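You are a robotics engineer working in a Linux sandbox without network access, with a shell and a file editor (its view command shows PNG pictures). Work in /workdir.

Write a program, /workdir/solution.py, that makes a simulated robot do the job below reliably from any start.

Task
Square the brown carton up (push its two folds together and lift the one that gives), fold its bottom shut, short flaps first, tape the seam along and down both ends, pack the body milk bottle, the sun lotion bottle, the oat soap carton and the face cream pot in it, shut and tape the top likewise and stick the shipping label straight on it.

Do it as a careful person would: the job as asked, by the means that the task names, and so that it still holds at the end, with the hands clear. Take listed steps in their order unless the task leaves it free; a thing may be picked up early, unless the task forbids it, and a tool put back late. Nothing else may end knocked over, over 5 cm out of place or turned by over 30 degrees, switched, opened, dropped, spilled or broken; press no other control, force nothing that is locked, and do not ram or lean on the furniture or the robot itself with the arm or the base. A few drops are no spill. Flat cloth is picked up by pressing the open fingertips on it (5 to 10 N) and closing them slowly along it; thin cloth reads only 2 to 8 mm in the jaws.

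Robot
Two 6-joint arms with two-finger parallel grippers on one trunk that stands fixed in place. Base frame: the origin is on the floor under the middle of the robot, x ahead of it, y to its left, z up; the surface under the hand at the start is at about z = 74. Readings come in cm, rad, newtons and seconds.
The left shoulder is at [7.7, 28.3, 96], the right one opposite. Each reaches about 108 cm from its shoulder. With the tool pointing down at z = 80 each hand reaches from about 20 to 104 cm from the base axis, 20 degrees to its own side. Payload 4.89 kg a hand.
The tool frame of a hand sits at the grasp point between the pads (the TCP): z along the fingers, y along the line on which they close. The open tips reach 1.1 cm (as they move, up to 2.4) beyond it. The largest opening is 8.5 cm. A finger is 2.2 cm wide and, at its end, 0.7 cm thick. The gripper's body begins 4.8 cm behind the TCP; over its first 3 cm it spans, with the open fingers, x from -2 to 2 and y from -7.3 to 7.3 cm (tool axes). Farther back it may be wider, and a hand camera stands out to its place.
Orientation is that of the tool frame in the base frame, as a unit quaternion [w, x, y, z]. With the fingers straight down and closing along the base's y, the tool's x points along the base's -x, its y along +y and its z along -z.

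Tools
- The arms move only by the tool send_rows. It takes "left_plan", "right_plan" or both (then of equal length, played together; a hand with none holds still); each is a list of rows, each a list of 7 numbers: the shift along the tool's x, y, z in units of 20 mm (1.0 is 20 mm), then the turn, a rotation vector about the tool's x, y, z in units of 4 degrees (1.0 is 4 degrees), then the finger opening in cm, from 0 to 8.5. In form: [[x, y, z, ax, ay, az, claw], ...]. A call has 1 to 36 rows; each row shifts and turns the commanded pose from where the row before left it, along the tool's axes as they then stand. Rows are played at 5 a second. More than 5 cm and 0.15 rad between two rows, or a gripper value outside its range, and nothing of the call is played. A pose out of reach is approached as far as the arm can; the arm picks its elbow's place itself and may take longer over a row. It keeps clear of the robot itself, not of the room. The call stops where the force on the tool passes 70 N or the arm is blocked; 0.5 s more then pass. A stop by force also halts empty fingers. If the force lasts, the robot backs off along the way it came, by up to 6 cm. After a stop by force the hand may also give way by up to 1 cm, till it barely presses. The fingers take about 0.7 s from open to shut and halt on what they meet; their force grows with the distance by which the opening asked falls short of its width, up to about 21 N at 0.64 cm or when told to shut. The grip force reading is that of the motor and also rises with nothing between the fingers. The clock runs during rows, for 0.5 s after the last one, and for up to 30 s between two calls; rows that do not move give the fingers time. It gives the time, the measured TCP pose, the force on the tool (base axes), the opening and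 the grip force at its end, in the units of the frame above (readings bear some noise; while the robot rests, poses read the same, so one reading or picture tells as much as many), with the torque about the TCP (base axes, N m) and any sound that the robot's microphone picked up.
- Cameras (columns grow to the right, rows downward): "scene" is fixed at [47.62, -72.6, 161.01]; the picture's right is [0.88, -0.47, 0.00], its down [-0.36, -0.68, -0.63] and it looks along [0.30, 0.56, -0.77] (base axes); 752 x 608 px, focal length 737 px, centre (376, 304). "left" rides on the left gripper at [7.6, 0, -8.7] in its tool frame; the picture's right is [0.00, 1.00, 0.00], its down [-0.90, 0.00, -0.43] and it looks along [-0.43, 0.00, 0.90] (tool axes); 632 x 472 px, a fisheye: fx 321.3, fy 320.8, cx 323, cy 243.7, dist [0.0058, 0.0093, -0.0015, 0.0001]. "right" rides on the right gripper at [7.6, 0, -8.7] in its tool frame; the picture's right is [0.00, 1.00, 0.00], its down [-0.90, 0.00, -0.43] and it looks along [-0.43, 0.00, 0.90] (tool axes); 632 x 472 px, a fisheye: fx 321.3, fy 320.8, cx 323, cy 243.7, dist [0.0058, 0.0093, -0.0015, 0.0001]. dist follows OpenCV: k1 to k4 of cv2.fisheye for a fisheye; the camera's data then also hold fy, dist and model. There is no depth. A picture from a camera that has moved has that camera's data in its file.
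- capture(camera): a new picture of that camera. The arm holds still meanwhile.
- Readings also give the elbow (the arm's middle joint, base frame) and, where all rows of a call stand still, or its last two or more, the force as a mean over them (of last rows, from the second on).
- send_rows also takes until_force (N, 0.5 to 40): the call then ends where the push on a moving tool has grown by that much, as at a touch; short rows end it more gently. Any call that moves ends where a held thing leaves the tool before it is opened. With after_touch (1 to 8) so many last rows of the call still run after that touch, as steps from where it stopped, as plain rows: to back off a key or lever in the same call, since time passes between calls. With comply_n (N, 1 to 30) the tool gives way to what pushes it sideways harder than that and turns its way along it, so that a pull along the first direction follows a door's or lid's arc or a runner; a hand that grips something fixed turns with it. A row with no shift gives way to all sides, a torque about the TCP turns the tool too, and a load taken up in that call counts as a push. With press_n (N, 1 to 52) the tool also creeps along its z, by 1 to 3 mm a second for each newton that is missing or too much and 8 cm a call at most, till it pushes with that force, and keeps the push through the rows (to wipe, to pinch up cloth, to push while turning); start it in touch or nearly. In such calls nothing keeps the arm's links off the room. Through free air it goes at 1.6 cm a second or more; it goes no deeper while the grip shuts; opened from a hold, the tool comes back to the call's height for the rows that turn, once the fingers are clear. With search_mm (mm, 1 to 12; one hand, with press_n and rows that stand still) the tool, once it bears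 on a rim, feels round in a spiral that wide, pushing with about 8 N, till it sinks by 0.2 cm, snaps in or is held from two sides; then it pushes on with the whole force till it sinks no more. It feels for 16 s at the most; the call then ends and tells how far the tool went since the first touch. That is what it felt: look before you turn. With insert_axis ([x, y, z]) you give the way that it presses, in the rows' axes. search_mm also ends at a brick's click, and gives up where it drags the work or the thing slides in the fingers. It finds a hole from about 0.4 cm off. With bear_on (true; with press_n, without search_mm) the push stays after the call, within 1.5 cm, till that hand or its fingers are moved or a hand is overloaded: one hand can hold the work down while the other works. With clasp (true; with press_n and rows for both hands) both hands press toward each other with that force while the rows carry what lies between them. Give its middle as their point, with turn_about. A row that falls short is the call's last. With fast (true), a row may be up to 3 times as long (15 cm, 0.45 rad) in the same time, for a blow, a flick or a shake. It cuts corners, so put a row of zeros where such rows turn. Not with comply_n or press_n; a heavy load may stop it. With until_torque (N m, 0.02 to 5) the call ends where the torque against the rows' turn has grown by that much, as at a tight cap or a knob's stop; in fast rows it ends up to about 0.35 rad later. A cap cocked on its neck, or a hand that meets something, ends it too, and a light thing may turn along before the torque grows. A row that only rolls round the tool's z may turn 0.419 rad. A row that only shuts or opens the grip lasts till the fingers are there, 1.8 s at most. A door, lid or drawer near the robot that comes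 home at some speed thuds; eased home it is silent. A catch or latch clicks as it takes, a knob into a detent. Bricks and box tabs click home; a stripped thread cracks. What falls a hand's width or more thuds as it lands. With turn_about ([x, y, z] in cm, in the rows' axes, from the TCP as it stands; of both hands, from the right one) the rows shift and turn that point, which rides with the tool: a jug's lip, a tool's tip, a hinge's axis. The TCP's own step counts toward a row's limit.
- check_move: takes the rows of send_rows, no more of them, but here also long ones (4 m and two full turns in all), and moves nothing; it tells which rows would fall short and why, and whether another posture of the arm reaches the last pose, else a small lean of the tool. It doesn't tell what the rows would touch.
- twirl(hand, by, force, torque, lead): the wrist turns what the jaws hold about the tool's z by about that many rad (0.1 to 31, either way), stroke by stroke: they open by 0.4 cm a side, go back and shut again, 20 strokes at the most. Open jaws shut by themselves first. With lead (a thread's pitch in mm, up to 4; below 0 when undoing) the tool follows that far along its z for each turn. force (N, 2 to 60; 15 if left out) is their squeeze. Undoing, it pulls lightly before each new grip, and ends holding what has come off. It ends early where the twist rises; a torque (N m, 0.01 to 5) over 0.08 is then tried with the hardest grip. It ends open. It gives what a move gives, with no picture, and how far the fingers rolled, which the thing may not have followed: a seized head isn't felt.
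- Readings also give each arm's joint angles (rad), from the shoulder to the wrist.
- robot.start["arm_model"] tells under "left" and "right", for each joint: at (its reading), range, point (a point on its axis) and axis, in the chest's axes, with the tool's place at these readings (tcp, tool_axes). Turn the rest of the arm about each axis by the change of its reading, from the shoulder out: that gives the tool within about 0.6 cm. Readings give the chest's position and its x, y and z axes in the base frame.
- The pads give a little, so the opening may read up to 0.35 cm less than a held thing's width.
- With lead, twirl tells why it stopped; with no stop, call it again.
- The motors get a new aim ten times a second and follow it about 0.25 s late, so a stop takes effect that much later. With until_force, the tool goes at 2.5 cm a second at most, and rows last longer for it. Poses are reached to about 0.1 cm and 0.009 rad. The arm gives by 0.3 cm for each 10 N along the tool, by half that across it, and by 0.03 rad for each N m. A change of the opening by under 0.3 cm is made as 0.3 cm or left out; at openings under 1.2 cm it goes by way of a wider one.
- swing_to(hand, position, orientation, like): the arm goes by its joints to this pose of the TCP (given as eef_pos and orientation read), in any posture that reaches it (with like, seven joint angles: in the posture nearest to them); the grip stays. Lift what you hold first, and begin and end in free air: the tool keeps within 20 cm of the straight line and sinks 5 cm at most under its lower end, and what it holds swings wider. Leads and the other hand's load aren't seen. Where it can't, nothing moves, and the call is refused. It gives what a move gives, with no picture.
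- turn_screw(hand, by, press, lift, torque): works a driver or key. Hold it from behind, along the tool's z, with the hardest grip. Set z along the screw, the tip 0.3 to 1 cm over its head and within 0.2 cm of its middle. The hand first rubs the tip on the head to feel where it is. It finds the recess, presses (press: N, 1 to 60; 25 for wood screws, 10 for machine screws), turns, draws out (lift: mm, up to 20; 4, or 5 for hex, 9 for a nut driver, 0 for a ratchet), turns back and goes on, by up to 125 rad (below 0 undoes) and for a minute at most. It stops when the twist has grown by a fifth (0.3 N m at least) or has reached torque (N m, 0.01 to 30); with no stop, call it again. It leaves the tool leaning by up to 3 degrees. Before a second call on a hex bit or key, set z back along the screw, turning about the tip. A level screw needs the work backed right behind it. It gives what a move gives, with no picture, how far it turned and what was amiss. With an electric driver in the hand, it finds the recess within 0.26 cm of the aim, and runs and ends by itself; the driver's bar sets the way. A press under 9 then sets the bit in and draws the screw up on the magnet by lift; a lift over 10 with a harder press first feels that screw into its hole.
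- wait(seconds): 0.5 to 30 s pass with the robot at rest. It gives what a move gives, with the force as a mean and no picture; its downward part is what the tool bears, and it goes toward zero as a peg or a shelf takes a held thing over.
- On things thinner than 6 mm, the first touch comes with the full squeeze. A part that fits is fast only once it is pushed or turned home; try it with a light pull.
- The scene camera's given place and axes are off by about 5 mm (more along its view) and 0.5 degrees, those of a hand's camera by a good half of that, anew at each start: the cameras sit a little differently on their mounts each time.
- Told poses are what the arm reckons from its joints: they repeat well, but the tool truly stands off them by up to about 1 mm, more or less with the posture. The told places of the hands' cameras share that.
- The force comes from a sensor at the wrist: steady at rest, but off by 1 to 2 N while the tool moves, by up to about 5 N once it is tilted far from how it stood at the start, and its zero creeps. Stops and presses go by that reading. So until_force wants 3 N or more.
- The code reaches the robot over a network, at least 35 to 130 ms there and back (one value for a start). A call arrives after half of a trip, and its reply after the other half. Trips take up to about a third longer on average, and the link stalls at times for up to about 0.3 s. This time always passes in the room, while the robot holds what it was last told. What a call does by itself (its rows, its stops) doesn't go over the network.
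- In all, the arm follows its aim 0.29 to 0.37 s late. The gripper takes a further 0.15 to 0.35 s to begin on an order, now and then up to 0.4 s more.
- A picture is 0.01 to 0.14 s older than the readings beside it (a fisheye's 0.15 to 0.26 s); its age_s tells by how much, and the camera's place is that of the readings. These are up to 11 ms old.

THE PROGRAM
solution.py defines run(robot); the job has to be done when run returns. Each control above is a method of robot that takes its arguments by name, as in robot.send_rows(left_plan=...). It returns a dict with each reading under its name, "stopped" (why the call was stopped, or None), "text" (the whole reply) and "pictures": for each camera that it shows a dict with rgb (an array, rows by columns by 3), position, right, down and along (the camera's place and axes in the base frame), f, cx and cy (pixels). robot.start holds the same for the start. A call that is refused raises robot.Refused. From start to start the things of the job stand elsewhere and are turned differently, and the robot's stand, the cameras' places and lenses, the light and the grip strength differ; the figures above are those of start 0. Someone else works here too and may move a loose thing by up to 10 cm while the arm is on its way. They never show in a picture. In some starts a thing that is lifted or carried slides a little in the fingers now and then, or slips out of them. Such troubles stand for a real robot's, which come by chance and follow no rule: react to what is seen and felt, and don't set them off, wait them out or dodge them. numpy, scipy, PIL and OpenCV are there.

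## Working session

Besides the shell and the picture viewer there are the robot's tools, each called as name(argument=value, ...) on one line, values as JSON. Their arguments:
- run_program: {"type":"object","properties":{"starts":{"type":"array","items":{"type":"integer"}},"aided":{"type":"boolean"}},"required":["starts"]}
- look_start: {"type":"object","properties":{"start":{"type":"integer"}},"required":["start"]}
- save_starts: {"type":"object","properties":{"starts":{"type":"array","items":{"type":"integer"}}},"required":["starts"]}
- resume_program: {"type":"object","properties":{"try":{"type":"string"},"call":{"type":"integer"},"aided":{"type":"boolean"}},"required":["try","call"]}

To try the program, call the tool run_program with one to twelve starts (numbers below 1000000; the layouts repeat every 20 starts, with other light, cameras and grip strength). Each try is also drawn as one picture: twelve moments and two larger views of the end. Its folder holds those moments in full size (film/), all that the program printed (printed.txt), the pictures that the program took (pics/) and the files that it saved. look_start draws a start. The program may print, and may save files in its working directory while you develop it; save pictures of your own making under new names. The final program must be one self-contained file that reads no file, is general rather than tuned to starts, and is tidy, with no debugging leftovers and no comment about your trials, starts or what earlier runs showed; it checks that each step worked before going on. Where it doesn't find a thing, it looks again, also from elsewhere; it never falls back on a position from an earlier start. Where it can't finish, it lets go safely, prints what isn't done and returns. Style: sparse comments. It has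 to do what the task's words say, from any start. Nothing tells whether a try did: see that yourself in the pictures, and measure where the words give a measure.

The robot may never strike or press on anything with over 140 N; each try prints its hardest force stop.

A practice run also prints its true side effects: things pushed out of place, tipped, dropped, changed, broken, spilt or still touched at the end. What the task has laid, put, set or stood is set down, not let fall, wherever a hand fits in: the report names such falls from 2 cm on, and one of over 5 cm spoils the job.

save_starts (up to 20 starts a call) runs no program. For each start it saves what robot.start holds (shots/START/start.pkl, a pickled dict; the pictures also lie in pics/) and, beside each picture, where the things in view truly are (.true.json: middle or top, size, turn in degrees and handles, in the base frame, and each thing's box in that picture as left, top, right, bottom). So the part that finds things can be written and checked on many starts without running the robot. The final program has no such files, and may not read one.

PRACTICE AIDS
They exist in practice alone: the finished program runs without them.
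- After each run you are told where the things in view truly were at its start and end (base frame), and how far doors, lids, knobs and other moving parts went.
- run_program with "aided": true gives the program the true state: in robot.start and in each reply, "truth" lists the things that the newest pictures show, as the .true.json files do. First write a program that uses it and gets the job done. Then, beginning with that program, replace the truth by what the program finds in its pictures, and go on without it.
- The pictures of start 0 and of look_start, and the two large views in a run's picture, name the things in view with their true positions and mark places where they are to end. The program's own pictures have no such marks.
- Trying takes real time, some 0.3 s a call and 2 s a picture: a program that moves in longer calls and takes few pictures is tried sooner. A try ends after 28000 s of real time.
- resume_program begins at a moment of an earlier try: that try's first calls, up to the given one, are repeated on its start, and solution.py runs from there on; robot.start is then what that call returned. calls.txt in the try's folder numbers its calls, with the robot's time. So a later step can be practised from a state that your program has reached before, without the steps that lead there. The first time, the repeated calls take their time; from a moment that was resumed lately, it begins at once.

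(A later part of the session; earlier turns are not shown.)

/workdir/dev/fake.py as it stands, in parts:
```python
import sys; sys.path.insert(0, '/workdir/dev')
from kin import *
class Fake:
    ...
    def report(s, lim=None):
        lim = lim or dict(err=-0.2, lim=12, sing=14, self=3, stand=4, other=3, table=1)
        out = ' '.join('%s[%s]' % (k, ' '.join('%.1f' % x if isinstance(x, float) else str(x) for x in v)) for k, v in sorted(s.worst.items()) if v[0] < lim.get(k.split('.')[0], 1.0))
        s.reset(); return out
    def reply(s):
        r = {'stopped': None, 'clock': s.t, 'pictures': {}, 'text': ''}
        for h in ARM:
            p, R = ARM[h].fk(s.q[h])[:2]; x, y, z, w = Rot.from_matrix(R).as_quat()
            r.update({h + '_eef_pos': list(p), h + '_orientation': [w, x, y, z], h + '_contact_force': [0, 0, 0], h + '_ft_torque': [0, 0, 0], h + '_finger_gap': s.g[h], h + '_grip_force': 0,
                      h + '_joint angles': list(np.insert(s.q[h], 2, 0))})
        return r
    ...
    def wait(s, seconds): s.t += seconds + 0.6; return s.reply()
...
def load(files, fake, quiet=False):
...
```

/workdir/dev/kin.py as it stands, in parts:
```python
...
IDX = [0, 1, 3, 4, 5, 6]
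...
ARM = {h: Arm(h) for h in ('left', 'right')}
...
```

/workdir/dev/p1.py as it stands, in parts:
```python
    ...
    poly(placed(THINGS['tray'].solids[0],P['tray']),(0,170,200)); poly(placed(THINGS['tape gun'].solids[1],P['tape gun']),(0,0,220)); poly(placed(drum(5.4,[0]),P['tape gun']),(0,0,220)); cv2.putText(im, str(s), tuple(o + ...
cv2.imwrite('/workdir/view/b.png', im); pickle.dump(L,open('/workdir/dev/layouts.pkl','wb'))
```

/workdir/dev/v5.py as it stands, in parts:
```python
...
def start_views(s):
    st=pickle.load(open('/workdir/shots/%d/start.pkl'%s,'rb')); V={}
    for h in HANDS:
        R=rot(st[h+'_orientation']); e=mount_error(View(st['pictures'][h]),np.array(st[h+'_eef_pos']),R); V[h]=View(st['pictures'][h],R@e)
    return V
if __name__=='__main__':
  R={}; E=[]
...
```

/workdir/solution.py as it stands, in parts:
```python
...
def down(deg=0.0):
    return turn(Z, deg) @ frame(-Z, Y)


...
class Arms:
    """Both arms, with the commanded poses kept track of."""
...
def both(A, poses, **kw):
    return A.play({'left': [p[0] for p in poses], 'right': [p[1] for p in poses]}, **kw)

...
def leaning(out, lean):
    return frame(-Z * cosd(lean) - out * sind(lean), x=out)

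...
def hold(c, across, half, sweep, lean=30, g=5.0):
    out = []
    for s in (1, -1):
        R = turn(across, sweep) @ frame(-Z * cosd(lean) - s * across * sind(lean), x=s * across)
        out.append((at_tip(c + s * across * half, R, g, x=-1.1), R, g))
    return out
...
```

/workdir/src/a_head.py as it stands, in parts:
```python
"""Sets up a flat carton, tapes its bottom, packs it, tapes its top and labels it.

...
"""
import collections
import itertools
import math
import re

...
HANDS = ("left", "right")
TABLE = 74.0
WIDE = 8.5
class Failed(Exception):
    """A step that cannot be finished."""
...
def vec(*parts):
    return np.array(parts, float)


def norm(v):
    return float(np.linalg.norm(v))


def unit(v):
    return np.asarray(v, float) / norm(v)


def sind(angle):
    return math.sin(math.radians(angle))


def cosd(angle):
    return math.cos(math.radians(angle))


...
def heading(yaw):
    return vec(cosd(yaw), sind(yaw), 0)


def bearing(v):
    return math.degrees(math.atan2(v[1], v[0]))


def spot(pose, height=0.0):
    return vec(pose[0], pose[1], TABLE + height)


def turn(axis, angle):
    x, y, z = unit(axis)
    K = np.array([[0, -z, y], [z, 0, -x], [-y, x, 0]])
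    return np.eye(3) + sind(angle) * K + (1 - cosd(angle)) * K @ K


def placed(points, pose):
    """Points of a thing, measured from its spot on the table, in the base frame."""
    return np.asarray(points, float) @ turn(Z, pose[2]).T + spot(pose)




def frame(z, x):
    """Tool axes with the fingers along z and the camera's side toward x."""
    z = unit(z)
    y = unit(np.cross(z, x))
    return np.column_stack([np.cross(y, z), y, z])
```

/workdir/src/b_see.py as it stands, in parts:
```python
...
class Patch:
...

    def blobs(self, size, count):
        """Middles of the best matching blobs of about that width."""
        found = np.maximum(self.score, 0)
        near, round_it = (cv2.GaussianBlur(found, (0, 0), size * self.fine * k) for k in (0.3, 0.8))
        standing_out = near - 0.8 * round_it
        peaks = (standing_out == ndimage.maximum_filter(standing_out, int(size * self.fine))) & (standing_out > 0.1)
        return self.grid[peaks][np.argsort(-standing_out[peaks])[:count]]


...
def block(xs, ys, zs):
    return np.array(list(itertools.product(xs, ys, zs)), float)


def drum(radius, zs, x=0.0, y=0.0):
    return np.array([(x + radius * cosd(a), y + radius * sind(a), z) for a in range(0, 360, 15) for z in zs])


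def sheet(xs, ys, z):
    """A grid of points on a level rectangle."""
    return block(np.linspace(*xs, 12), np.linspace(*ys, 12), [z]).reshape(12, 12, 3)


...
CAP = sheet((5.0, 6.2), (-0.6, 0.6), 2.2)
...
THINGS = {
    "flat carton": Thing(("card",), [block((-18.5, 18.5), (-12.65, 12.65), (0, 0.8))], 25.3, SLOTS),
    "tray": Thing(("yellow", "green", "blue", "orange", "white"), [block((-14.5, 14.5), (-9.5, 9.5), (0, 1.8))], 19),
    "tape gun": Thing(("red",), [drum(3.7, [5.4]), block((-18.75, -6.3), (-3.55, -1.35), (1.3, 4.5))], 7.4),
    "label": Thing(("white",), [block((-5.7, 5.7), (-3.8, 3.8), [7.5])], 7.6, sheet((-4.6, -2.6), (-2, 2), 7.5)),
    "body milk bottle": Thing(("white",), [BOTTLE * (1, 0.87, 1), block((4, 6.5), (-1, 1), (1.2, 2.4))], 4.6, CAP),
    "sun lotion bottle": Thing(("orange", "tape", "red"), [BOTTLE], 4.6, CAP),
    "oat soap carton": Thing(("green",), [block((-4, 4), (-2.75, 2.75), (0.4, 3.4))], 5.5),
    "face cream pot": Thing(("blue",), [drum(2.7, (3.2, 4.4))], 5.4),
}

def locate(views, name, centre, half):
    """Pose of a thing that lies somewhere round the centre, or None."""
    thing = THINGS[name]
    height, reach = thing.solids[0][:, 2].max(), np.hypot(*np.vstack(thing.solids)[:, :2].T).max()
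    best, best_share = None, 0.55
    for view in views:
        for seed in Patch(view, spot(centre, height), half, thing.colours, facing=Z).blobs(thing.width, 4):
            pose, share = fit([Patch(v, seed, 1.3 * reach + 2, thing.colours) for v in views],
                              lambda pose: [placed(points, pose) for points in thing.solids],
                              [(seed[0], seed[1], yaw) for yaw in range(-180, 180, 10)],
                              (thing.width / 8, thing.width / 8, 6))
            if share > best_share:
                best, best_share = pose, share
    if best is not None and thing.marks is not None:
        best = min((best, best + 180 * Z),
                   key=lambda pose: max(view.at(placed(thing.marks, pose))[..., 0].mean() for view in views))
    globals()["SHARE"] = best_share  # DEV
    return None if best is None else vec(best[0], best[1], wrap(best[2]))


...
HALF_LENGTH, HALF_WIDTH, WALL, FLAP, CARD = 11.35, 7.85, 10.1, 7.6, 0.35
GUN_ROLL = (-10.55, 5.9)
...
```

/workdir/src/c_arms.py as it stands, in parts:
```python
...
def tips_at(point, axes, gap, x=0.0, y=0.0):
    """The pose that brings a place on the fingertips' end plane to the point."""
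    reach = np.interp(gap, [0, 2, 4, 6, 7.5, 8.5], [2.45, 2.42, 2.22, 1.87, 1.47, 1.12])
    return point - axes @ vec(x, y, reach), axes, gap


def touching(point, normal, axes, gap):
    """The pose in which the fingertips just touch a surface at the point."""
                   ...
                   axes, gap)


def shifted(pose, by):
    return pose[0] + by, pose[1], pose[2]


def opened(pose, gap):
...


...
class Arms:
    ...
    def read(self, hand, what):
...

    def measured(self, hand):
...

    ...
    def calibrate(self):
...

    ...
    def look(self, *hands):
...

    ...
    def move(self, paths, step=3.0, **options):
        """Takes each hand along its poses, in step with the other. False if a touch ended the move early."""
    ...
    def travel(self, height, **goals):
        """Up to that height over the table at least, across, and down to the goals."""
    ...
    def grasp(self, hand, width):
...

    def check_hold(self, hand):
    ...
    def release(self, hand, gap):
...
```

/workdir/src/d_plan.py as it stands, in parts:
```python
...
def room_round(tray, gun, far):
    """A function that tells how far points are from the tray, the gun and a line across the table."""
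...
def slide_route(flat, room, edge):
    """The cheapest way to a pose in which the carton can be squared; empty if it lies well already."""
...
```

View /workdir/view/b.png

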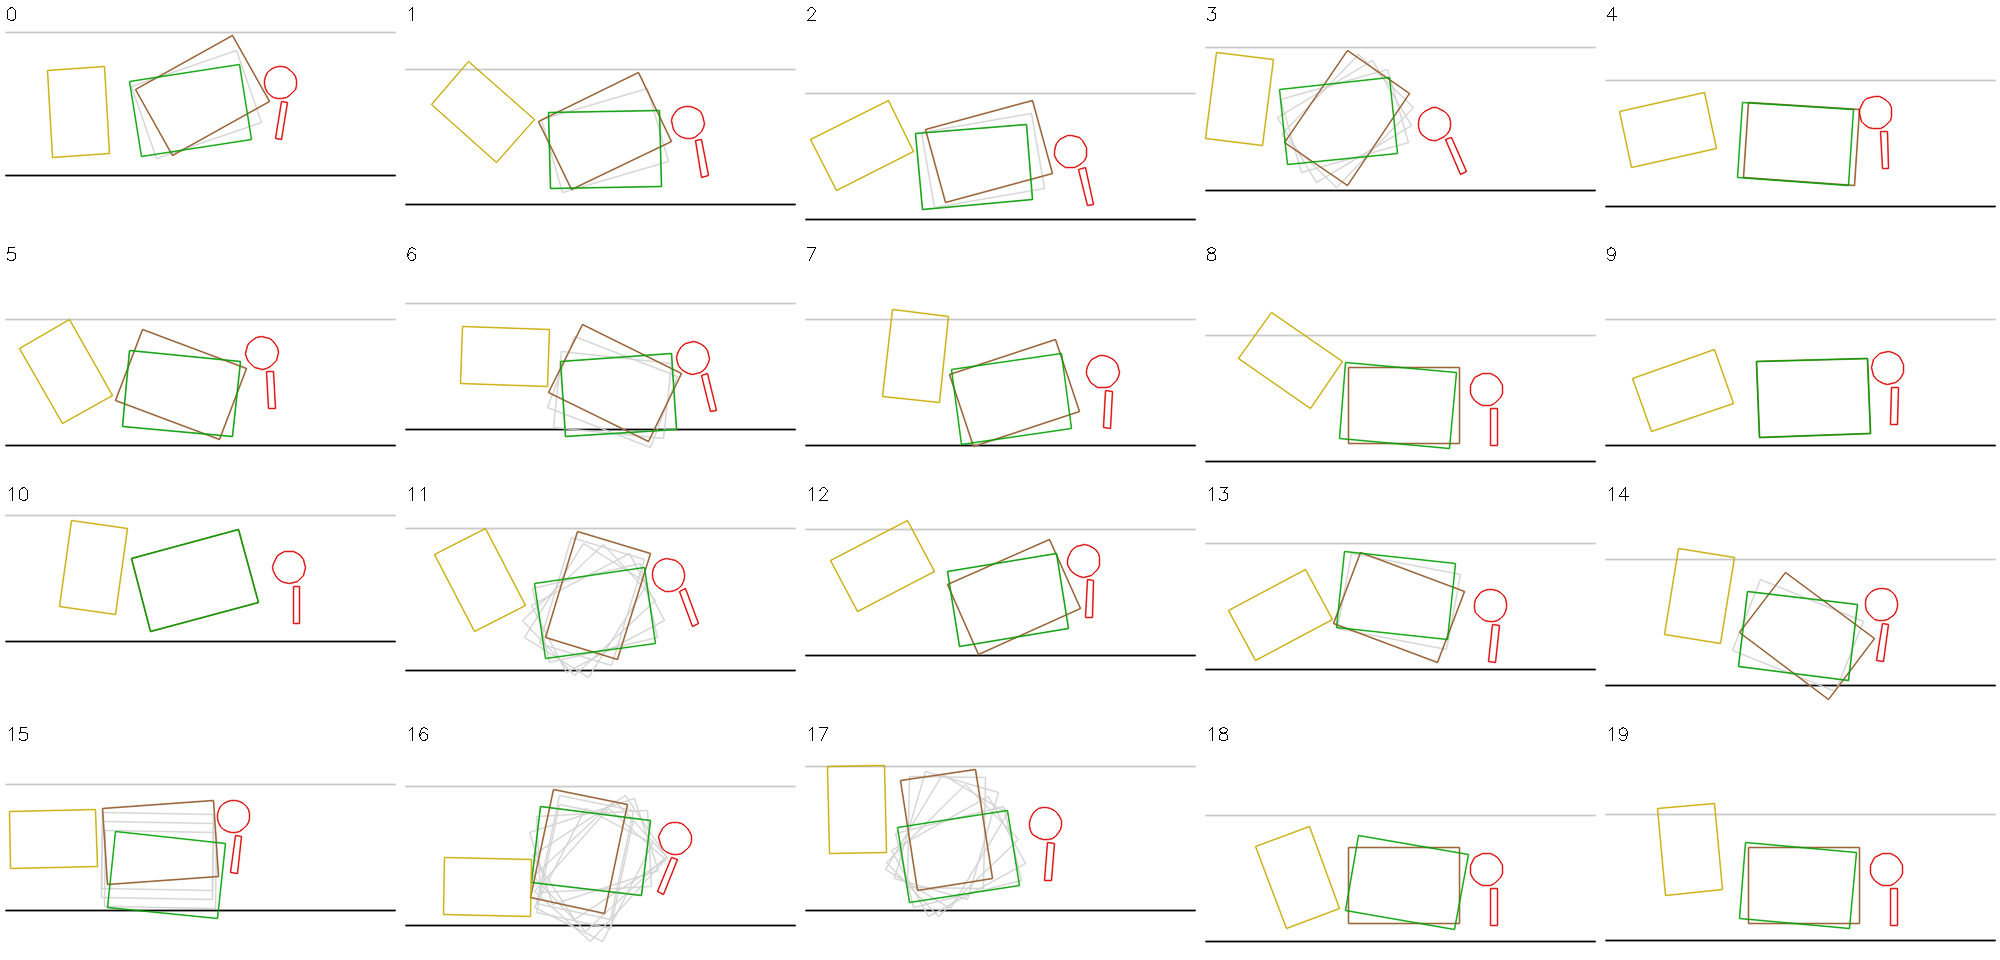

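```bash
cd /workdir; cat > src/e_job.py <<'E'


# ---- The job.

SEAM_BEARING = 160.0
HIGH_RIM, LOW_RIM = WALL + FLAP, WALL + 0.2
GUN_GRIP = vec(-20.3, 3.45, 0.0)
ROLLER_PUSH = 7.0
# Width, height of the fingertips over the thing's foot, and where in the carton that foot goes.
GOODS = {
    "body milk bottle": (4.6, 0.7, (3.6, -1.2, 0.5)),
    "sun lotion bottle": (4.6, 0.7, (-3.6, -1.2, 0.5)),
    "oat soap carton": (5.5, 0.7, (0.0, -2.15, 0.4)),
    "face cream pot": (5.4, 1.5, (0.0, -2.15, 3.4)),
}


def clasping(centre, across, half, sweep):
    """Both hands with their fingertips on opposite walls, swung about the line between them."""
    return [tips_at(centre + out * half, turn(across, sweep) @ leaning(out, 30), 5.0, x=-1.1)
            for out in (across, -across)]


def gun_in_hand(sag):
    """Tool axes in the gun's axes: from the handle to the roller, toward the roll, and along the roller."""
    return turn(Y, -30 - sag) @ down()


class Job:
    """The steps of the job. Each begins with a look, so that it can be tried again.

    The standing carton has its middle at c, its seam along d (toward the robot) and n across it (to the left).
    """

    def __init__(self, robot):
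        self.arms = Arms(robot)
        self.seen, self.taken_from = {}, {}
        self.edge = self.far = self.place = self.pose = None
        self.rim, self.flaps = HIGH_RIM, np.zeros(4)

    def steps(self):
        packing = [(f"pack the {name}", functools.partial(self.pack, name)) for name in GOODS]
        return [("find the things", self.survey), ("square the carton up", self.square),
                ("stand it bottom up", self.stand_up), ("turn it to the hands", self.turn_round),
                ("fold the bottom shut", self.shut), ("tape the bottom", self.tape),
                ("tip the carton on its end", self.tip_on_end), ("set it upright", self.set_upright),
                ("spread the top flaps", self.spread), *packing,
                ("fold the top shut", self.shut), ("tape the top", self.tape),
                ("stick the label on", self.label), ("take the hands away", self.overview)]

    def attempt(self, step):
        for tries_left in reversed(range(4)):
            try:
                return step()
            except (Failed, self.arms.robot.Refused) as trouble:
                self.let_go()
                if not tries_left:
                    raise Failed(trouble) from trouble
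                print(f"Trying again: {trouble}")

    def let_go(self):
        """Frees and lifts both hands, and puts back what they hold."""
        arms = self.arms
        for hand in HANDS:
            with contextlib.suppress(Failed, arms.robot.Refused):
                position, axes, gap = arms.aim[hand]
                if hand not in arms.holding:
                    arms.grip(hand, min(WIDE, float(arms.read(hand, "finger_gap")) + 1.5))
                    position = position - 2 * axes[:, 2]
                arms.one(hand, (position, None, None),
                         (vec(*position[:2], max(position[2] + 8 * (hand in arms.holding), TABLE + 32)), None, None))
        for hand in list(arms.holding):
            with contextlib.suppress(Failed, arms.robot.Refused):
                self.put_back(hand)

    def put_back(self, hand):
        pose = self.taken_from[hand]
        self.arms.travel(self.rim + 13, **{hand: opened(shifted(pose, 5 * Z), 0.0)})
        self.arms.one(hand, opened(shifted(pose, -0.2 * Z), 0.0), step=0.5, until_force=8)
        self.arms.release(hand, pose[2])
        self.arms.one(hand, shifted(pose, 10 * Z))

    # Looking

    def overview(self, ahead=0.0, aside=22.0):
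        x = max(self.edge, 42) + 26 + ahead
        self.arms.travel(34, **{hand: (vec(x, y, TABLE + 44), leaning(-X, -8), WIDE)
                                for hand, y in zip(HANDS, (aside, -aside))})
        return self.arms.look(*HANDS)

    def search(self, *names):
        """Looks for things from high over the table, from one place after another."""
        missing = list(names)
        for ahead, aside in ((0, 22), (-10, 38), (4, 13)):
            views = self.overview(ahead, aside)
            for name in list(missing):
                pose = locate(views, name, vec(self.edge + 21, 0), 70, depth=23)
                if pose is not None:
                    self.seen[name] = pose
                    missing.remove(name)
            if not missing:
                return
        raise Failed(f"I can't find the {missing[0]}")

    def find(self, name, hand, axes, offset=(0, 0, 0)):
        """Looks at a thing from above its last known place; searches the table if it has gone from there."""
        for _ in range(2):
            self.arms.travel(self.rim + 13, **{hand: (placed(offset, self.seen[name]) + 27 * Z, axes, WIDE)})
            pose = locate(self.arms.look(hand), name, self.seen[name], 17)
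            if pose is not None:
                self.seen[name] = pose
                return pose
            self.search(name)
        raise Failed(f"I can't see the {name} from above")

    def axes(self):
        d = heading(self.pose[2])
        return spot(self.pose), d, np.cross(d, Z)

    def see_carton(self, shape, form=(), spread=(), top=25.0):
        """Fits the carton's pose and the values of its form to pictures from both sides."""
        form, spread = np.array(form, float), np.array(spread, float)
        for higher in (0, 8):
            c, d, n = self.axes()
            across = max(d, n, key=lambda v: v[1])
            self.arms.travel(top + 8, **{hand: (c + 11 * out + (top + 19 + higher) * Z, leaning(out, 22), WIDE)
                                         for hand, out in zip(HANDS, (across, -across))})
            views = self.arms.look(*HANDS)
            patches = [Patch(view, c + top / 2 * Z, 28, ("card", "tape"), 240) for view in views]
            values, share = fit(
                patches, lambda v: [placed(points, v) for points in shape(*v[3:])],
                [np.append(self.pose + way, form) for way in itertools.product(*[range(-9, 10, 3)] * 2, (-16, 0, 16))],
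                np.append((1, 1, 4), spread / 2), lambda v: np.sum(((v[3:] - form) / spread) ** 2))
            if share > 0.8:
                self.pose = values[:3]
                return values[3:]
        raise Failed("the carton doesn't stand as it should")

    def see_flaps(self):
        top = self.rim + FLAP * max(cosd(angle) for angle in self.flaps)
        self.flaps = self.see_carton(functools.partial(standing, self.rim), self.flaps, [12] * 4, top)
        return self.axes()

    def survey(self):
        self.edge = table_edge(self.arms.calibrate())
        self.search("flat carton", "tray", "tape gun", "label")
        self.far = max(self.edge + 42, placed(THINGS["flat carton"].solids[0], self.seen["flat carton"])[:, 0].max() + 1)

    # Setting the carton up

    def slide(self, route):
        """Presses two fingertips on the flat carton and takes it along the route."""
        middle = (route[0][2] + route[-1][2]) / 2
        way = heading(90 - middle)
        way = way / max(abs(way[0]) / 16, abs(way[1]) / 10.2)

        def hands(pose, height):
            return [tips_at(placed(side * way, pose) + height * Z, down(pose[2] - middle), 0.0) for side in (1, -1)]

        self.arms.travel(12, **dict(zip(HANDS, hands(route[0], 4))))
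        self.arms.both(hands(route[0], 0), step=0.8)
        expect(all(self.arms.force(hand)[2] > 5 for hand in HANDS), "a fingertip missed the carton")
        self.arms.both(*(hands(pose, 0) for pose in route[2:-1:2] + route[-1:]), step=0.7)
        self.arms.both(hands(route[-1], 4), step=1.0)

    def make_room(self):
        for _ in range(8):
            room = room_round(self.seen["tray"], self.seen["tape gun"], self.far)
            route = slide_route(self.seen["flat carton"], room, self.edge)
            if not route:
                return
            self.slide(list(itertools.takewhile(lambda pose: abs(pose[2] - route[0][2]) < 47, route)))
            self.search("flat carton", "tray", "tape gun")
        raise Failed("the flat carton won't slide to where the hands fit")

    def square(self):
        """The left hand pushes one fold along the table while the right hand lifts the other."""
        arms = self.arms
        self.search("flat carton", "tray", "tape gun")
        self.make_room()
        flat = self.seen["flat carton"]
        aligned = turn(Z, flat[2] + 90)

        def hands(angle, squeeze=0.0, press=0.0):
            fold = 18.5 - 11 * (1 - cosd(min(angle, 90))) + 0.12 * max(0, angle - 108)
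            lean = np.clip((angle - 50) * 0.75, 4, 44)
            height = 0.12 + 2.2 * sind(lean)
            face = (CARD - (max(height, CARD * (1 + cosd(angle))) - CARD) * cosd(angle)) / sind(angle)
            left = tips_at(vec(0, fold + face - squeeze, height), leaning(Y, lean), 5.0, x=-1.1)
            right = tips_at(vec(0, fold - 22 - 15 * cosd(angle) + squeeze, 0.25 + 15 * sind(angle) - press),
                            turn(X, np.interp(angle, [20, 100], [22, 6])) @ down(), 5.0, y=-2.5)
            return [(spot(flat) + aligned @ position, aligned @ axes, gap) for position, axes, gap in (left, right)]

        beside = hands(2, -1.0)
        arms.travel(14, **{hand: shifted(pose, 6 * Z) for hand, pose in zip(HANDS, beside)})
        expect(arms.both(beside, step=0.5, until_force=12), "there is no room beside the folds")
        arms.both(hands(2, 1.2), step=0.5)
        expect(all(norm(arms.force(hand)[:2]) > 15 for hand in HANDS), "the folds aren't between the hands")
        arms.both(hands(5, 1.2), hands(10, 1.1), step=0.4)
        arms.both(hands(15, 0.9), hands(20, 0.6), hands(35, 0.3), step=0.7)
        if not arms.both(*(hands(angle, 0.2, 0.1) for angle in range(40, 71, 10)), step=0.5, until_force=22):
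            arms.both(hands(40), hands(20), hands(2), beside, step=1.0)
            raise Failed("the carton doesn't open")
        arms.both(*(hands(angle, 0.1, 0.2) for angle in (80, 90, 100)), hands(108, 0, 0.3), step=1.0)

        # Bent past square, the card springs back to square.
        position, axes, _ = hands(108)[0]
        out = aligned @ Y
        arms.one("left", (position - 6 * axes[:, 2] + 2 * out, None, None), (position + 14 * (out + Z), None, None))
        arms.one("right", *(hands(angle, 0, 0.15)[1] for angle in (114, 120, 126, 131, 135)), step=0.8)
        arms.wait(3)
        arms.one("right", *(hands(angle, 0, -0.3)[1] for angle in range(130, 79, -10)), hands(80, -1, -4)[1], step=1.2)
        self.pose = vec(*(spot(flat) + out)[:2], bearing(out))
        expect(abs(self.see_carton(tube, [0], [4], 16)[0]) < 4, "the carton sprang back")

    def tip(self, start, across, end, across_end, half, sweep, height):
        """Clasps the carton at a point, lifts that to the height, turns it a quarter over and sets it down."""
        arms = self.arms
        beside = clasping(start, across, half + 2.5, sweep)
        arms.travel(29, **{hand: shifted(pose, 3 * Z) for hand, pose in zip(HANDS, beside)})
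        arms.both(beside)
        free = [arms.force(hand) for hand in HANDS]
        arms.both(clasping(start, across, half - 0.45, sweep), step=0.6)
        if min(norm(arms.force(hand) - tare) for hand, tare in zip(HANDS, free)) < 7:
            arms.both(beside)
            raise Failed("the carton isn't between the hands")
        arms.both(*(clasping(vec(*(start + (end - start) * t)[:2], TABLE + height),
                             unit(across + (across_end - across) * t), half - 0.45, sweep + 90 * t)
                    for t in np.linspace(0, 1, 7)), clasping(end + Z, across_end, half - 0.45, sweep + 90), step=1.4)
        arms.both(clasping(end, across_end, half - 0.45, sweep + 90), step=0.5)
        arms.both(clasping(end, across_end, half + 2.5, sweep + 90), step=0.8)
        arms.both(clasping(end + 6 * Z, across_end, half + 5, sweep + 70),
                  clasping(vec(*end[:2], TABLE + 28), across_end, half + 5, 0))

    def stand_up(self):
        room = room_round(self.seen["tray"], self.seen["tape gun"], 139)
        x = max(59, self.edge + 15)
        self.place = vec(x, max(range(-15, 26), key=lambda y: room(x, y) - 0.1 * abs(y)))
        self.see_carton(tube, [0], [4], 16)
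        c, d, _ = self.axes()
        self.tip(c + HALF_WIDTH * Z, d, spot(self.place, FLAP + WALL / 2), Y, HALF_LENGTH, -45, 16.7)
        self.pose = vec(*self.place, 90)

    def turn_round(self):
        """Takes the standing carton by its short flaps and turns its seam to where both arms reach well."""
        def hands(pose, height, gap):
            return [(placed(vec(side * 11.2, 0, height), pose), down(pose[2] - 90), gap) for side in (1, -1)]

        goal, held = vec(*self.place, SEAM_BEARING), self.rim + 5.8
        for _ in range(4):
            self.see_flaps()
            if abs(goal[2] - self.pose[2]) < 7 and norm((goal - self.pose)[:2]) < 2.5:
                return
            self.arms.travel(held + 8, **dict(zip(HANDS, hands(self.pose, held + 6, 5.0))))
            expect(self.arms.both(hands(self.pose, held, 5.0), step=0.5, until_force=8), "a flap is in the way")
            self.arms.both(hands(self.pose, held, 0.0), hands(self.pose, held, 0.0))
            self.arms.both(*(hands(pose, held + 1, 0.0) for pose in np.linspace(self.pose, goal, 8)),
                           hands(goal, held, 0.0), step=1.2)
            self.arms.both(hands(goal, held, 5.0), hands(goal, held, 5.0))
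            self.arms.both(hands(goal, held + 8, 5.0))
            self.pose = goal.copy()
        raise Failed("the carton won't turn")

    def tip_on_end(self):
        c, _, n = self.see_flaps()
        goal = vec(*self.place, SEAM_BEARING) + 2 * X
        self.tip(c + (FLAP + WALL / 2) * Z, n, spot(goal, HALF_LENGTH), heading(goal[2] - 90), HALF_WIDTH, -60, 17.7)
        self.pose = goal

    def set_upright(self):
        self.see_carton(on_end, top=2 * HALF_LENGTH)
        c, d, n = self.axes()
        goal = vec(*self.place, SEAM_BEARING) + 2 * X
        self.tip(c + d + HALF_LENGTH * Z, n, spot(goal, 6.4), heading(goal[2] - 90), HALF_WIDTH, -60, 15.9)
        self.pose, self.rim, self.flaps = goal, LOW_RIM, np.zeros(4)

    # Folding

    def on_flaps(self, short, angle, radius, lean, off=0.0, inside=False):
        """Both hands with their fingertips on a pair of flaps that stand at this angle."""
        c, d, n = self.axes()
        way, half, height, gap = (d, HALF_LENGTH, self.rim - 0.4, 0.0) if short else (n, HALF_WIDTH, self.rim, 5.0)
        poses = []
        for out in (way, -way):
            normal = (out * cosd(angle) + Z * sind(angle)) * (-1 if inside else 1)
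            point = c + out * (half - CARD / 2) + height * Z + radius * (Z * cosd(angle) - out * sind(angle))
            poses.append(touching(point + normal * (CARD / 2 + off), normal, leaning(out, lean), gap))
        return poses

    def fold_short_flaps(self):
        """Creased well past level, they stay down under the long flaps."""
        arms = self.arms
        arms.travel(self.rim + 13, **dict(zip(HANDS, self.on_flaps(True, 0, 9.5, 8, 3))))
        expect(arms.both(self.on_flaps(True, 0, 4.6, 8, 3), step=0.5, until_force=8), "a short flap is in the way")
        arms.both(*(self.on_flaps(True, angle, 4.6, 8) for angle in range(0, 91, 15)), step=1.0)
        arms.both(*(self.on_flaps(True, angle, 4.6, 8) for angle in (110, 130, 150)), step=0.5, until_force=14)
        arms.wait(14)
        arms.both(self.on_flaps(True, 110, 4.6, 8), self.on_flaps(True, 85, 4.6, 8, 3), step=1.2)
        arms.both(self.on_flaps(True, 85, 4.6, 8, 11))

    def fold_long_flaps(self):
        """The fingers keep their height at first: rising, they would lift the carton by its flaps."""
        arms = self.arms
        c, _, n = self.axes()

        def outside(distance, height, lean):
            return [tips_at(c + out * distance + (self.rim + height) * Z, leaning(out, lean), 5.0, x=-1.1)
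                    for out in (n, -n)]

        clear = HALF_WIDTH + 2 + FLAP * sind(max(0, -self.flaps[2:].min()))
        arms.travel(self.rim + 13, **dict(zip(HANDS, outside(clear, 9, 10))))
        arms.both(outside(clear, 1.6, 10), step=1.2)
        arms.both(outside(min(clear, 11.5), 2.4, 10), outside(8.4, 2.8, 20), step=0.7)
        path = [self.on_flaps(False, angle, radius, 28) for angle, radius in
                ((15, 3.2), (35, 3.7), (50, 4.5), (65, 5), (80, 5), (90, 5), (97, 5))]
        folded = arms.both(*path[:3], step=0.5, until_force=18)
        if folded:
            arms.both(*path[3:], step=0.8)
            arms.wait(8)
            arms.both(*path[4:1:-1], self.on_flaps(False, 30, 5, 28, 3), step=1.2)
        else:
            arms.both(outside(clear, 3, 10), step=1.0)
        expect(folded, "the long flaps catch on the short ones")

    def shut(self):
        self.see_flaps()
        self.fold_short_flaps()
        self.flaps[:2] = 85
        self.see_flaps()
        self.fold_long_flaps()
        self.flaps = vec(90, 90, 48, 48)

    def spread(self):
        """Bends the long flaps outward, so that a hand gets down to the bottom."""
        arms = self.arms
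        self.see_flaps()

        def inside(angle, radius=5.0, off=0.0):
            return self.on_flaps(False, angle, radius, 15, off, inside=True)

        arms.travel(self.rim + 13, **dict(zip(HANDS, inside(0, 9.5, 1.6))))
        expect(arms.both(inside(0, 5.5, 1.6), step=0.5, until_force=8), "a long flap is in the way")
        arms.both(*(inside(-angle) for angle in (10, 30, 50, 70, 90, 100, 110)), step=1.0)
        arms.wait(4)
        arms.both(inside(-90), inside(-70), inside(-50), inside(-30, 6, 1), inside(-10, 12, 1), step=1.2)
        self.flaps[2:] = -62
        self.see_flaps()
        expect(self.flaps[2:].max() < -40, "the long flaps sprang back")

    # Taping

    def pressing(self, out, along, across, height, gap, lean=25):
        """The left fingertips over a place on the shut flaps."""
        c, d, n = self.axes()
        return touching(c + d * along + n * across + (self.rim + CARD / 2 + height) * Z, Z, leaning(out, lean), gap)

    def take_gun(self):
        arms = self.arms
        for _ in range(3):
            gun = self.find("tape gun", "right", down(self.seen["tape gun"][2]), (-6, 0, 0))
            grip = (placed(GUN_GRIP - vec(*GUN_ROLL, -2.9), gun), turn(Z, gun[2]) @ gun_in_hand(0), 5.0)
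            arms.travel(12, right=opened(shifted(grip, 7 * Z), WIDE))
            again = locate(arms.look("right"), "tape gun", gun, 14)
            if again is not None and norm((again - gun)[:2]) < 1.5:
                break
        expect(arms.one("right", grip, step=0.5, until_force=8), "the tape gun's handle isn't free")
        self.taken_from["right"] = grip
        arms.grasp("right", 2.2)
        arms.one("right", shifted(grip, (self.rim + 11) * Z), step=1.5)

    def gun_at(self, along, height, tilt, held):
        """The right hand's pose for a place of the roller over the seam; held is the gun's sag and length."""
        c, d, _ = self.axes()
        a, b = -d * sind(tilt) - Z * cosd(tilt), -d * cosd(tilt) + Z * sind(tilt)
        gun = np.column_stack([a, b, np.cross(a, b)])
        return (c + d * along + (self.rim + CARD / 2 + height) * Z + gun @ vec(-held[1], GUN_GRIP[1], -0.15),
                gun @ gun_in_hand(held[0]), 0.0)

    def see_roller(self, held):
        """Measures how the gun sits in the fingers, from the left camera's view of its roller."""
        view = self.arms.look("left")[0]
        position, axes = self.arms.measured("right")

        def solids(values):
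            gun = axes @ gun_in_hand(values[0]).T
            roller = drum(1.3, (-2.4, 2.4))
            return [(points - vec(-values[1], GUN_GRIP[1], -0.15)) @ gun.T + position for points in
                    (np.vstack([roller, block([-8], [1.2], (-2.4, 2.4))]), drum(5.4, (-2.4, 2.4), *GUN_ROLL))]

        patch = Patch(view, solids(held)[0].mean(axis=0), 9, ("tape", "orange", "red"))
        held, share = fit([patch], solids, [held + (sag, slide) for sag in range(-12, 13, 2) for slide in range(-2, 3)],
                          (1.0, 0.4))
        expect(share > 0.55 and abs(held[0] - 5) < 14, "the tape gun has turned in the fingers")
        return held

    def lay_tape(self):
        """Rolls the tape up the far wall, along the seam and down the near wall, where it tears off."""
        arms = self.arms
        _, d, n = self.axes()
        held, leg = vec(5.5, 20.65), 6.0 if self.rim > LOW_RIM else 4.5
        arms.one("right", self.gun_at(-15.5, 9, 0, held))
        for _ in range(3):
            arms.one("right", self.gun_at(-14.5, 2.2, 0, held), step=1.5)
            before, held = held, self.see_roller(held)
            if abs(held - before) @ (0.36, 1) < 0.6:
                break

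        def roll(*places, step, shift=(0.0, 0.0)):
            arms.one("right", *(self.gun_at(s + shift[0], z + shift[1], tilt, held) for s, z, tilt in places), step=step)

        def bear(place, way, stiffness):
            """Shifts the roller that way (along, up) till it presses as it should."""
            shift = 0.0
            for _ in range(4):
                roll(place, step=0.4, shift=vec(*way) * shift)
                arms.wait()
                push = (free - arms.force("right")) @ (d * way[0] + Z * way[1])
                if abs(push - ROLLER_PUSH) < 1.3:
                    break
                shift = np.clip(shift + (ROLLER_PUSH - push) / stiffness, -1.5, 1.5)
            expect(push > 4, "the roller doesn't bear on the carton")
            return vec(*way) * shift

        roll((-14.5, -leg, 0), step=1.5)
        arms.wait()
        free = arms.force("right")
        shift = bear((-10.9, -leg, 0), (1, 0), 5)
        roll((-10.9, -leg / 2, 5), (-10.9, -0.3, 12), step=0.6, shift=shift)
        roll((-11.2, 0.7, 15), (-11.2, 1.1, 15), (-10.5, 1.1, 15), step=0.3, shift=shift / 2)
        shift = bear((-9.5, 0.9, 15), (0, -1), 20)
        roll((-4, 0.9, 20), step=0.8, shift=shift)

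        # The tape now holds the flaps; the left hand makes way and pins the carton from the side.
        lifted = shifted(arms.aim["left"], 4 * Z)
        arms.one("left", lifted, shifted(lifted, 12 * n), self.pressing(n, -1, 13, 5, 5.0, 30),
                 self.pressing(n, -1, 6, 2.5, 5.0, 30))
        arms.one("left", self.pressing(n, -1, 6, -0.9, 5.0, 30), step=0.6)
        roll((4, 0.8, 35), (10.5, 0.5, 55), step=0.9, shift=shift)
        roll((12.5, 0.5, 58), (13.2, 0, 60), (13.6, -1.5, 60), step=0.6, shift=shift)
        arms.wait()
        free = arms.force("right")
        shift = bear((11.8, -1.5, 60), (-1, 0), 8)
        roll((11.8, -leg, 60), step=0.6, shift=shift)
        roll((14.5, -leg, 60), (16, 2 - leg, 55), (16, 8, 30), step=1.5)
        arms.move({"left": [shifted(arms.aim["left"], 8 * Z + 6 * n)], "right": [shifted(arms.aim["right"], -24 * n)]})

    def is_taped(self):
        """Whether there is tape on both sides of the whole seam and on both end walls."""
        c, d, _ = self.axes()
        top = self.rim + CARD / 2
        self.arms.travel(top + 14, left=(c + 11 * d + (top + 14) * Z, leaning(d, 25), WIDE),
                         right=(c - 11 * d + (top + 14) * Z, leaning(heading(self.pose[2] + 145), 25), WIDE))
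        views = self.arms.look(*HANDS)
        grids = [sheet((x, x + 7), (y, y + 0.4), top) for x in (-10.5, -3.5, 3.5) for y in (-0.9, 0.5)]
        grids += [sheet((top - 3.2, top - 1), (-0.9, 0.9), x)[..., ::-1] for x in (HALF_LENGTH, -HALF_LENGTH)]
        return all(share_of(views, placed(grid, self.pose), "tape", "orange") > 0.7 for grid in grids)

    def tape(self):
        arms = self.arms
        _, d, _ = self.see_flaps()
        expect(self.flaps[2:].min() > 25, "the long flaps stand too steep to be held down")
        arms.travel(self.rim + 13, left=self.pressing(d, 8, 0, 6.5, WIDE),
                    right=(placed((-6, 0, 27), self.seen["tape gun"]), down(), WIDE))
        arms.one("left", self.pressing(d, 8, 0, 2, 8.0), self.pressing(d, 8, 0, 0, 7.0),
                 self.pressing(d, 8, 0, -0.8, 7.0), step=0.8)
        expect(7 < arms.force("left")[2] < 35, "the flaps don't lie flat under the fingers")
        self.take_gun()
        self.lay_tape()
        self.flaps = np.full(4, 90.0)
        self.put_back("right")
        self.see_flaps()
        expect(self.is_taped(), "the tape doesn't cover the seam and both ends")

    # Packing

    def take(self, name):
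        """Picks a thing up with the camera on the side away from the carton."""
        arms = self.arms
        c, _, n = self.axes()
        width, height, _ = GOODS[name]
        self.seen.setdefault(name, self.seen["tray"])

        def grip_at(pose):
            middle = placed(X * (THINGS[name].marks is CAP), pose)
            way = heading(pose[2]) if "pot" not in name else unit(middle - c)
            way = way * math.copysign(1, way @ unit(unit(middle - c) + n))
            return tips_at(middle - 0.6 * way * ("bottle" in name) + (0.4 + height) * Z, leaning(way, 0), width)

        pose = self.find(name, "left", leaning(n, 0))
        for _ in range(4):
            arms.travel(self.rim + 10 if arms.aim["left"][0][2] > TABLE + 15 else 12,
                        left=opened(shifted(grip_at(pose), (5.2 - height) * Z), WIDE))
            before, pose = pose, locate(arms.look("left"), name, pose, 14)
            if pose is None:
                pose = self.find(name, "left", leaning(n, 0))
            elif norm((pose - before)[:2]) < 1.5:
                break
        self.seen[name] = pose
        grip = opened(grip_at(pose), width + 1.8)
        arms.one("left", shifted(grip, (5.2 - height) * Z), (None, None, None), (None, None, None))
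        expect(arms.one("left", grip, step=0.5, until_force=6), f"there is no room beside the {name}")
        self.taken_from["left"] = grip
        arms.grasp("left", width)
        arms.one("left", shifted(opened(grip, 0.0), 3 * Z), step=1.0)

    def part_bottles(self):
        """Opens the fingers between the bottles, which makes a bed for the soap."""
        c, _, n = self.axes()
        between = tips_at(c - 1.2 * n + 1.7 * Z, leaning(n, 0), 0.0)
        self.arms.travel(self.rim + 13, left=shifted(between, 4 * Z))
        if self.arms.one("left", between, step=0.5, until_force=8):
            self.arms.one("left", *(opened(shifted(between, -0.02 * gap ** 2 * Z), gap) for gap in (2, 4, 6, 7, 8, WIDE, WIDE)))
            self.arms.grip("left", 6.0)
        self.arms.one("left", shifted(opened(between, 6.0), 20 * Z))

    def pack(self, name):
        arms = self.arms
        c, d, n = self.axes()
        width, height, (along, across, floor) = GOODS[name]
        if name == "oat soap carton":
            self.part_bottles()
        self.take(name)
        goal = opened(tips_at(c + d * along + n * across + (floor + height) * Z, leaning(n, 0), width), 0.0)
        arms.travel(self.rim + 13, left=shifted(goal, (self.rim + 1.5 - floor) * Z))
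        arms.check_hold("left")
        expect(arms.one("left", shifted(goal, 1.2 * Z), step=0.5, until_force=8), f"the {name} doesn't go in")
        arms.one("left", shifted(goal, -0.8 * Z), step=0.25, until_force=4)
        arms.release("left", width + 1.2)
        arms.one("left", (c - 2 * n + 22 * Z, None, None), (None, None, WIDE), step=2.0)
        inside = locate(arms.look("left"), name, goal[0], 8)
        expect(inside is not None, f"I don't see the {name} in the carton")
        self.seen[name] = inside

    # Labelling

    def take_label(self):
        """Pinches the corner that stands out over the feeder, from the right side, and peels the label off."""
        arms = self.arms
        label = self.find("label", "right", down())
        along, inward = heading(label[2]), heading(label[2] + 90)
        axes = frame(inward * cosd(26) - Z * sind(26), -along)

        def corner(depth, height, gap):
            return opened(tips_at(placed((-4.7, depth - 3.8, 7.5 + height), label), axes, 0.0), gap)

        arms.travel(20, right=corner(-3, 1, 3.0))
        expect(arms.one("right", corner(1.8, 0, 3.0), step=0.5, until_force=6), "the label's corner isn't free")
        arms.one("right", corner(1.8, 0.6, 3.0), corner(1.8, 0.6, 0.0), corner(1.8, 0.6, 0.0))
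        arms.one("right", corner(1.8, 5, 0.0), corner(0, 10, 0.0), step=0.5)

    def label(self):
        arms = self.arms
        c, d, n = self.see_flaps()
        top = self.rim + CARD / 2
        watching = self.pressing(n, 0, 2, 10, WIDE)
        arms.travel(top + 14, left=watching)
        self.take_label()

        # The label hangs from the pinch so that its far edge touches first.
        aim = c - 3.4 * n + top * Z
        axes, pinch = frame(n * cosd(20) - Z * sind(20), d), aim + 4.7 * d + (3.8 - 5.8 * cosd(20)) * n

        def holding(back, height, gap=0.0):
            return opened(tips_at(pinch - back * n + height * Z, axes, 0.0), gap)

        def hanging(values):
            outline_ = (block((-5.7, 5.7), (-2.0, 5.8), [0]) - 4.7 * X) @ turn(Z, values[2]).T + vec(*values[:2], 0)
            return [pinch + 4.5 * Z + outline_ @ np.array([d, n * cosd(28) - Z * sind(28), Z])]

        arms.travel(top + 12, right=holding(0, 4.5))
        values, share = fit([Patch(arms.look("left")[0], aim + 3 * Z, 12, ("white",))], hanging,
                            list(itertools.product((-1, 0, 1), (-1, 0, 1), range(-20, 21, 5))), (0.4, 0.4, 3))
        expect(share > 0.55, "the label isn't in the fingers")
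        axes, pinch = turn(Z, values[2]) @ axes, pinch - d * values[0] - n * values[1]
        arms.one("right", holding(0, 4.5), holding(0, 2.0), step=0.5)
        arms.one("right", holding(0, 2.0, 1.0), holding(0, 2.0, 1.0), holding(0, 1.7, 1.0))
        arms.one("left", self.pressing(n, 0, -1.4, 4, 6.0), self.pressing(n, 0, -2.4, 2, 6.0))
        arms.one("left", self.pressing(n, 0, -2.4, -0.5, 6.0), step=0.4)
        arms.one("right", holding(5, 1.7, 1.0), step=0.5)
        arms.one("right", holding(12, 8, 1.0))
        for across, gap in itertools.product((-1.0, -3.4, -5.8), (8.0, 2.6)):
            above = self.pressing(n, 0, across, 1.5, gap, 8)
            arms.one("left", shifted(arms.aim["left"], 2 * Z), above, above, above, step=1.0)
            arms.one("left", shifted(above, -2 * Z), step=0.4)
        arms.one("left", shifted(arms.aim["left"], 3 * Z), watching)
        stuck, share = fit([Patch(arms.look("left")[0], aim, 12, ("white",))],
                           lambda pose: [placed(block((-5.7, 5.7), (-3.8, 3.8), [top]), pose)],
                           [(aim[0], aim[1], self.pose[2])], (0.5, 0.5, 3))
        if share < 0.75 or abs(stuck[2] - self.pose[2]) > 6:
            print("Not done well: the label doesn't lie flat and straight.")


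def run(robot):
    job = Job(robot)
    steps = job.steps()
    for done, (_, step) in enumerate(steps):
        try:
            job.attempt(step)
        except Failed as trouble:
            print(f"Stopped because {trouble}. Not done: {'; '.join(name for name, _ in steps[done:-1])}.")
            return
    print("The carton is packed, taped and labelled.")
E
python3 - <<'E'
s=open('/workdir/src/a_head.py').read()
s=s.replace("import collections\n","import collections\nimport contextlib\nimport functools\n")
open('/workdir/src/a_head.py','w').write(s)
s=open('/workdir/src/b_see.py').read()
s=s.replace('''def locate(views, name, centre, half):
    """Pose of a thing that lies somewhere round the centre, or None."""''','''def locate(views, name, centre, half, depth=math.inf):
    """Pose of a thing that lies round the centre, or None. Depth narrows the search along x."""''')
s=s.replace('''        for seed in Patch(view, spot(centre, height), half, thing.colours, facing=Z).blobs(thing.width, 4):
''','''        seeds = Patch(view, spot(centre, height), half, thing.colours, facing=Z).blobs(thing.width)
        for seed in seeds[abs(seeds[:, 0] - centre[0]) < depth][:4]:
''')
s=s.replace("def blobs(self, size, count):","def blobs(self, size):").replace("np.argsort(-standing_out[peaks])[:count]]","np.argsort(-standing_out[peaks])]").replace("Middles of the best matching blobs of about that width.","Middles of the matching blobs of about that width, the best first.")
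open('/workdir/src/b_see.py','w').write(s)
E
cat > dev/build.sh <<'E'
#!/bin/bash
# usage: build.sh [final | dev [try step]]
cd /workdir
if [ "$1" = final ]; then cat src/*.py | grep -v '# DEV' > solution.py; else cat src/*.py dev/probe.py > solution.py; [ -n "$2" ] && python3 dev/resume.py "$2" "$3"; fi; true
E
chmod +x dev/build.sh
cat > dev/dry2.py <<'E'
import sys, glob; sys.path.insert(0,'/workdir/dev')
from fake import Fake, ARM, IDX, box_dist, dist
import pickle
for f in sorted(glob.glob('/workdir/src/*.py')): exec(compile(open(f).read(),f,'exec'))
np.set_printoptions(precision=1, suppress=True, linewidth=200)
L=pickle.load(open('/workdir/dev/layouts.pkl','rb'))
LIM=dict(err=-0.2, lim=10, sing=12, self=2, stand=3, other=2, table=0.8, board=3, tray=0.0, gun=0.5, feeder=0.5, carton=0.3, flap=0.3)
def expect(c,m): pass
def table_edge(v): return W['edge']
def locate(views,name,*a,**k): return None if W.get(name) is None else W[name].copy()
def Patch(*a,**k): pass
def share_of(*a): return 1
def fit(patches,solids,starts,steps,doubt=None):
    starts=[np.array(s,float) for s in starts]; v=np.mean(starts,0); return v,1.0
Arms.calibrate=lambda self:[None,None]; Arms.view=lambda self,h,r:None; Arms.check_hold=lambda self,h:None
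def force(self,hand):
    who=sys._getframe(1).f_code.co_name; fr=sys._getframe(1)
    if who=='bear': l=fr.f_locals; return -7*(l['d']*l['way'][0]+Z*l['way'][1])
    if who=='<genexpr>' and fr.f_back.f_code.co_name=='tip': return vec(9,0,0)
    return np.zeros(3)
Arms.force=force
_slide=Job.slide
def slide(self,route): _slide(self,route); W['flat carton']=route[-1]
Job.slide=slide
GUN=np.array([(a,b,c,r,11) for a,b,c,r in [(0,0,-1.4,1.4),(0,0,1.4,1.4),(-3,0.5,0,2.4),(-28,3.45,0,1.6),(-25,3.45,0,1.6)]+[(-10.55+3*cosd(t),5.9+3*sind(t),0,2.7) for t in range(0,360,45)]])
class F(Fake):
    def check(s):
        job=s.job; s.extra={}; s.boxes={}
        B=lambda pose,c,half:(placed(c,pose),turn(Z,pose[2]),vec(*half))
        Rb=turn(Y,25); s.boxes['board']=(vec(W['edge']+45,0,74)+Rb@vec(0,0,22),Rb,vec(.3,32,22))
        s.boxes['tray']=B(W['tray'],(0,0,.9),(14.5,9.5,.9)); s.boxes['tray.top']=B(W['tray'],(0,0,2),(12,7,2))
        s.boxes['feeder']=B(W['label'],(2.5,0,3.4),(5.5,5.5,3.4))
        if 'right' in job.arms.holding:
            E=GUN.copy(); E[:,:3]=(E[:,:3]-vec(-20.65,3.45,0))@gun_in_hand(5.5); s.extra['right']=E
        else:
            s.boxes['gun']=B(W['tape gun'],(0,0,2.9),(4.8,4.8,2.9)); s.boxes['gun.h']=B(W['tape gun'],(-12.5,-2.45,2.9),(6.3,1.1,1.6))
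        st=s.stepname
        if any(k in st for k in ('fold the','tape the','spread','label','turn it')) : s.boxes['carton']=B(job.pose,(0,0,job.rim/2),(11.35,7.85,job.rim/2))
        if 'pack' in st:
            for sg in (1,-1):
                s.boxes['carton.l%d'%sg]=B(job.pose,(0,sg*7.68,5.15),(11.35,.18,5.15)); s.boxes['carton.s%d'%sg]=B(job.pose,(sg*11.18,0,8.6),(.18,7.5,8.6))
                Rf=turn(Z,job.pose[2])@turn(X,-sg*62); s.boxes['flap.%d'%sg]=(placed((0,sg*7.68,10.3),job.pose)+Rf@vec(0,0,3.8),Rf,vec(11,.18,3.8))
        Fake.check(s)
    def note(s,k,v):
        if 'gun' in v[1:] and k.startswith(('table','carton')) and v[0]>-1.9: return
        fr=sys._getframe(2)
        while fr and not(fr.f_code.co_filename.endswith('e_job.py')): fr=fr.f_back
        Fake.note(s,k,(*v,'@%d'%fr.f_lineno) if fr else v)
def dry(s,rng=None):
    global W; W={k:(v.copy() if hasattr(v,'copy') else v) for k,v in L[s].items()}
    for n in GOODS:
        if W[n] is None: W[n]=W['tray'].copy()
    st=pickle.load(open('/workdir/shots/%d/start.pkl'%s,'rb'))
    f=F(W['edge'],{h:np.array(st[h+'_joint angles'])[IDX] for h in HANDS}); job=f.job=Job(f); out=[]
    for name,step in job.steps():
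        f.stepname=name; step(); r=f.report(LIM)
        if r: out.append('  %s: %s'%(name,r))
    return '%d edge %.0f place %s t=%.0f\n'%(s,W['edge'],job.place,f.t)+'\n'.join(out)
if __name__=='__main__':
    from multiprocessing import Pool
    with Pool(2) as p:
        for r in p.imap(dry,[int(a) for a in sys.argv[1:]] or range(20)): print(r,flush=True)
E
time OMP_NUM_THREADS=1 OPENBLAS_NUM_THREADS=1 python3 dev/dry2.py 8 10
```

```text
8 edge 36 place [59. -1.] t=722
  fold the bottom shut: carton.l[-0.5 link @296] carton.r[-0.5 link @296]
  tape the bottom: carton.r[-2.5 gun @409] gun.h.r[-1.0 link @368] table.r[-2.1 gun @79]
  pack the body milk bottle: carton.l-1.l[0.1 cam @527] flap.-1.l[-0.0 cam @527]
  pack the sun lotion bottle: carton.l-1.l[0.1 cam @527] flap.-1.l[-0.0 cam @527]
  pack the oat soap carton: carton.l-1.l[0.3 cam @512] carton.l1.l[-0.3 box @527] flap.-1.l[0.1 cam @512] flap.1.l[-0.3 box @527] tray.top.l[-0.1 link @503]
  fold the top shut: carton.l[-0.5 link @296] carton.r[-0.5 link @296]
  tape the top: board.r[2.2 gun @409] carton.r[-2.5 gun @409] gun.h.r[-1.0 link @368] table.r[-2.1 gun @79]
  stick the label on: other[1.5 finger finger @578]
10 edge 56 place [71.2  0. ] t=716
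  find the things: err.l[-16.5 @87] err.r[-9.4 @87] lim.l[8.8 3 @87] lim.r[-21.5 3 @87]
  square the carton up: err.l[-17.5 @87] err.r[-21.6 @126] lim.l[8.8 3 @87] lim.r[-23.0 3 @210]
  stand it bottom up: err.r[-21.6 @126] lim.r[0.0 3 @126]
  turn it to the hands: lim.r[-71.9 3 @126]
  fold the bottom shut: carton.l[-0.5 link @296] carton.r[-0.5 link @296] err.r[-16.3 @293] lim.r[-71.9 3 @126]
  tape the bottom: carton.r[-2.5 gun @409] err.r[-1.2 @451] gun.h.r[-1.0 link @368] lim.r[-23.4 3 @451] table.r[-2.1 gun @79]
  tip the carton on its end: err.l[-0.7 @227] err.r[-1.1 @126] lim.l[-53.5 3 @232] lim.r[-123.1 3 @220]
  set it upright: lim.l[-106.7 3 @227] lim.r[-121.3 3 @220]
  spread the top flaps: lim.r[-97.5 3 @343]
  pack the body milk bottle: carton.l-1.l[0.1 cam @527] flap.-1.l[-0.0 cam @527] lim.l[-20.3 6 @491] lim.r[-78.7 3 @108]
  pack the sun lotion bottle: carton.l-1.l[0.1 cam @527] flap.-1.l[-0.0 cam @527] lim.l[-14.4 6 @491] lim.r[-78.7 3 @108]
  pack the oat soap carton: carton.l-1.l[0.3 cam @512] carton.l1.l[-0.3 box @527] flap.-1.l[0.1 cam @512] flap.1.l[-0.3 box @527] lim.l[-23.5 6 @504] lim.r[-78.7 3 @510] tray.top.l[-0.1 link @503]
  pack the face cream pot: lim.r[-78.7 3 @108]
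  fold the top shut: carton.l[-0.5 link @296] carton.r[-0.6 link @294] err.r[-16.1 @293] lim.r[-99.5 3 @312]
  tape the top: carton.r[-2.5 gun @409] err.r[-0.4 @451] gun.h.r[-1.0 link @368] lim.r[-144.6 3 @445] table.r[-2.1 gun @79]
  stick the label on: err.r[-0.4 @126] lim.r[0.6 3 @126] other[1.5 finger finger @578]
  take the hands away: err.l[-8.3 @87] err.r[-17.3 @87] lim.l[-13.6 3 @87] lim.r[-1.2 3 @87]
real	0m10.982s
user	0m20.156s
sys	0m0.303s
```

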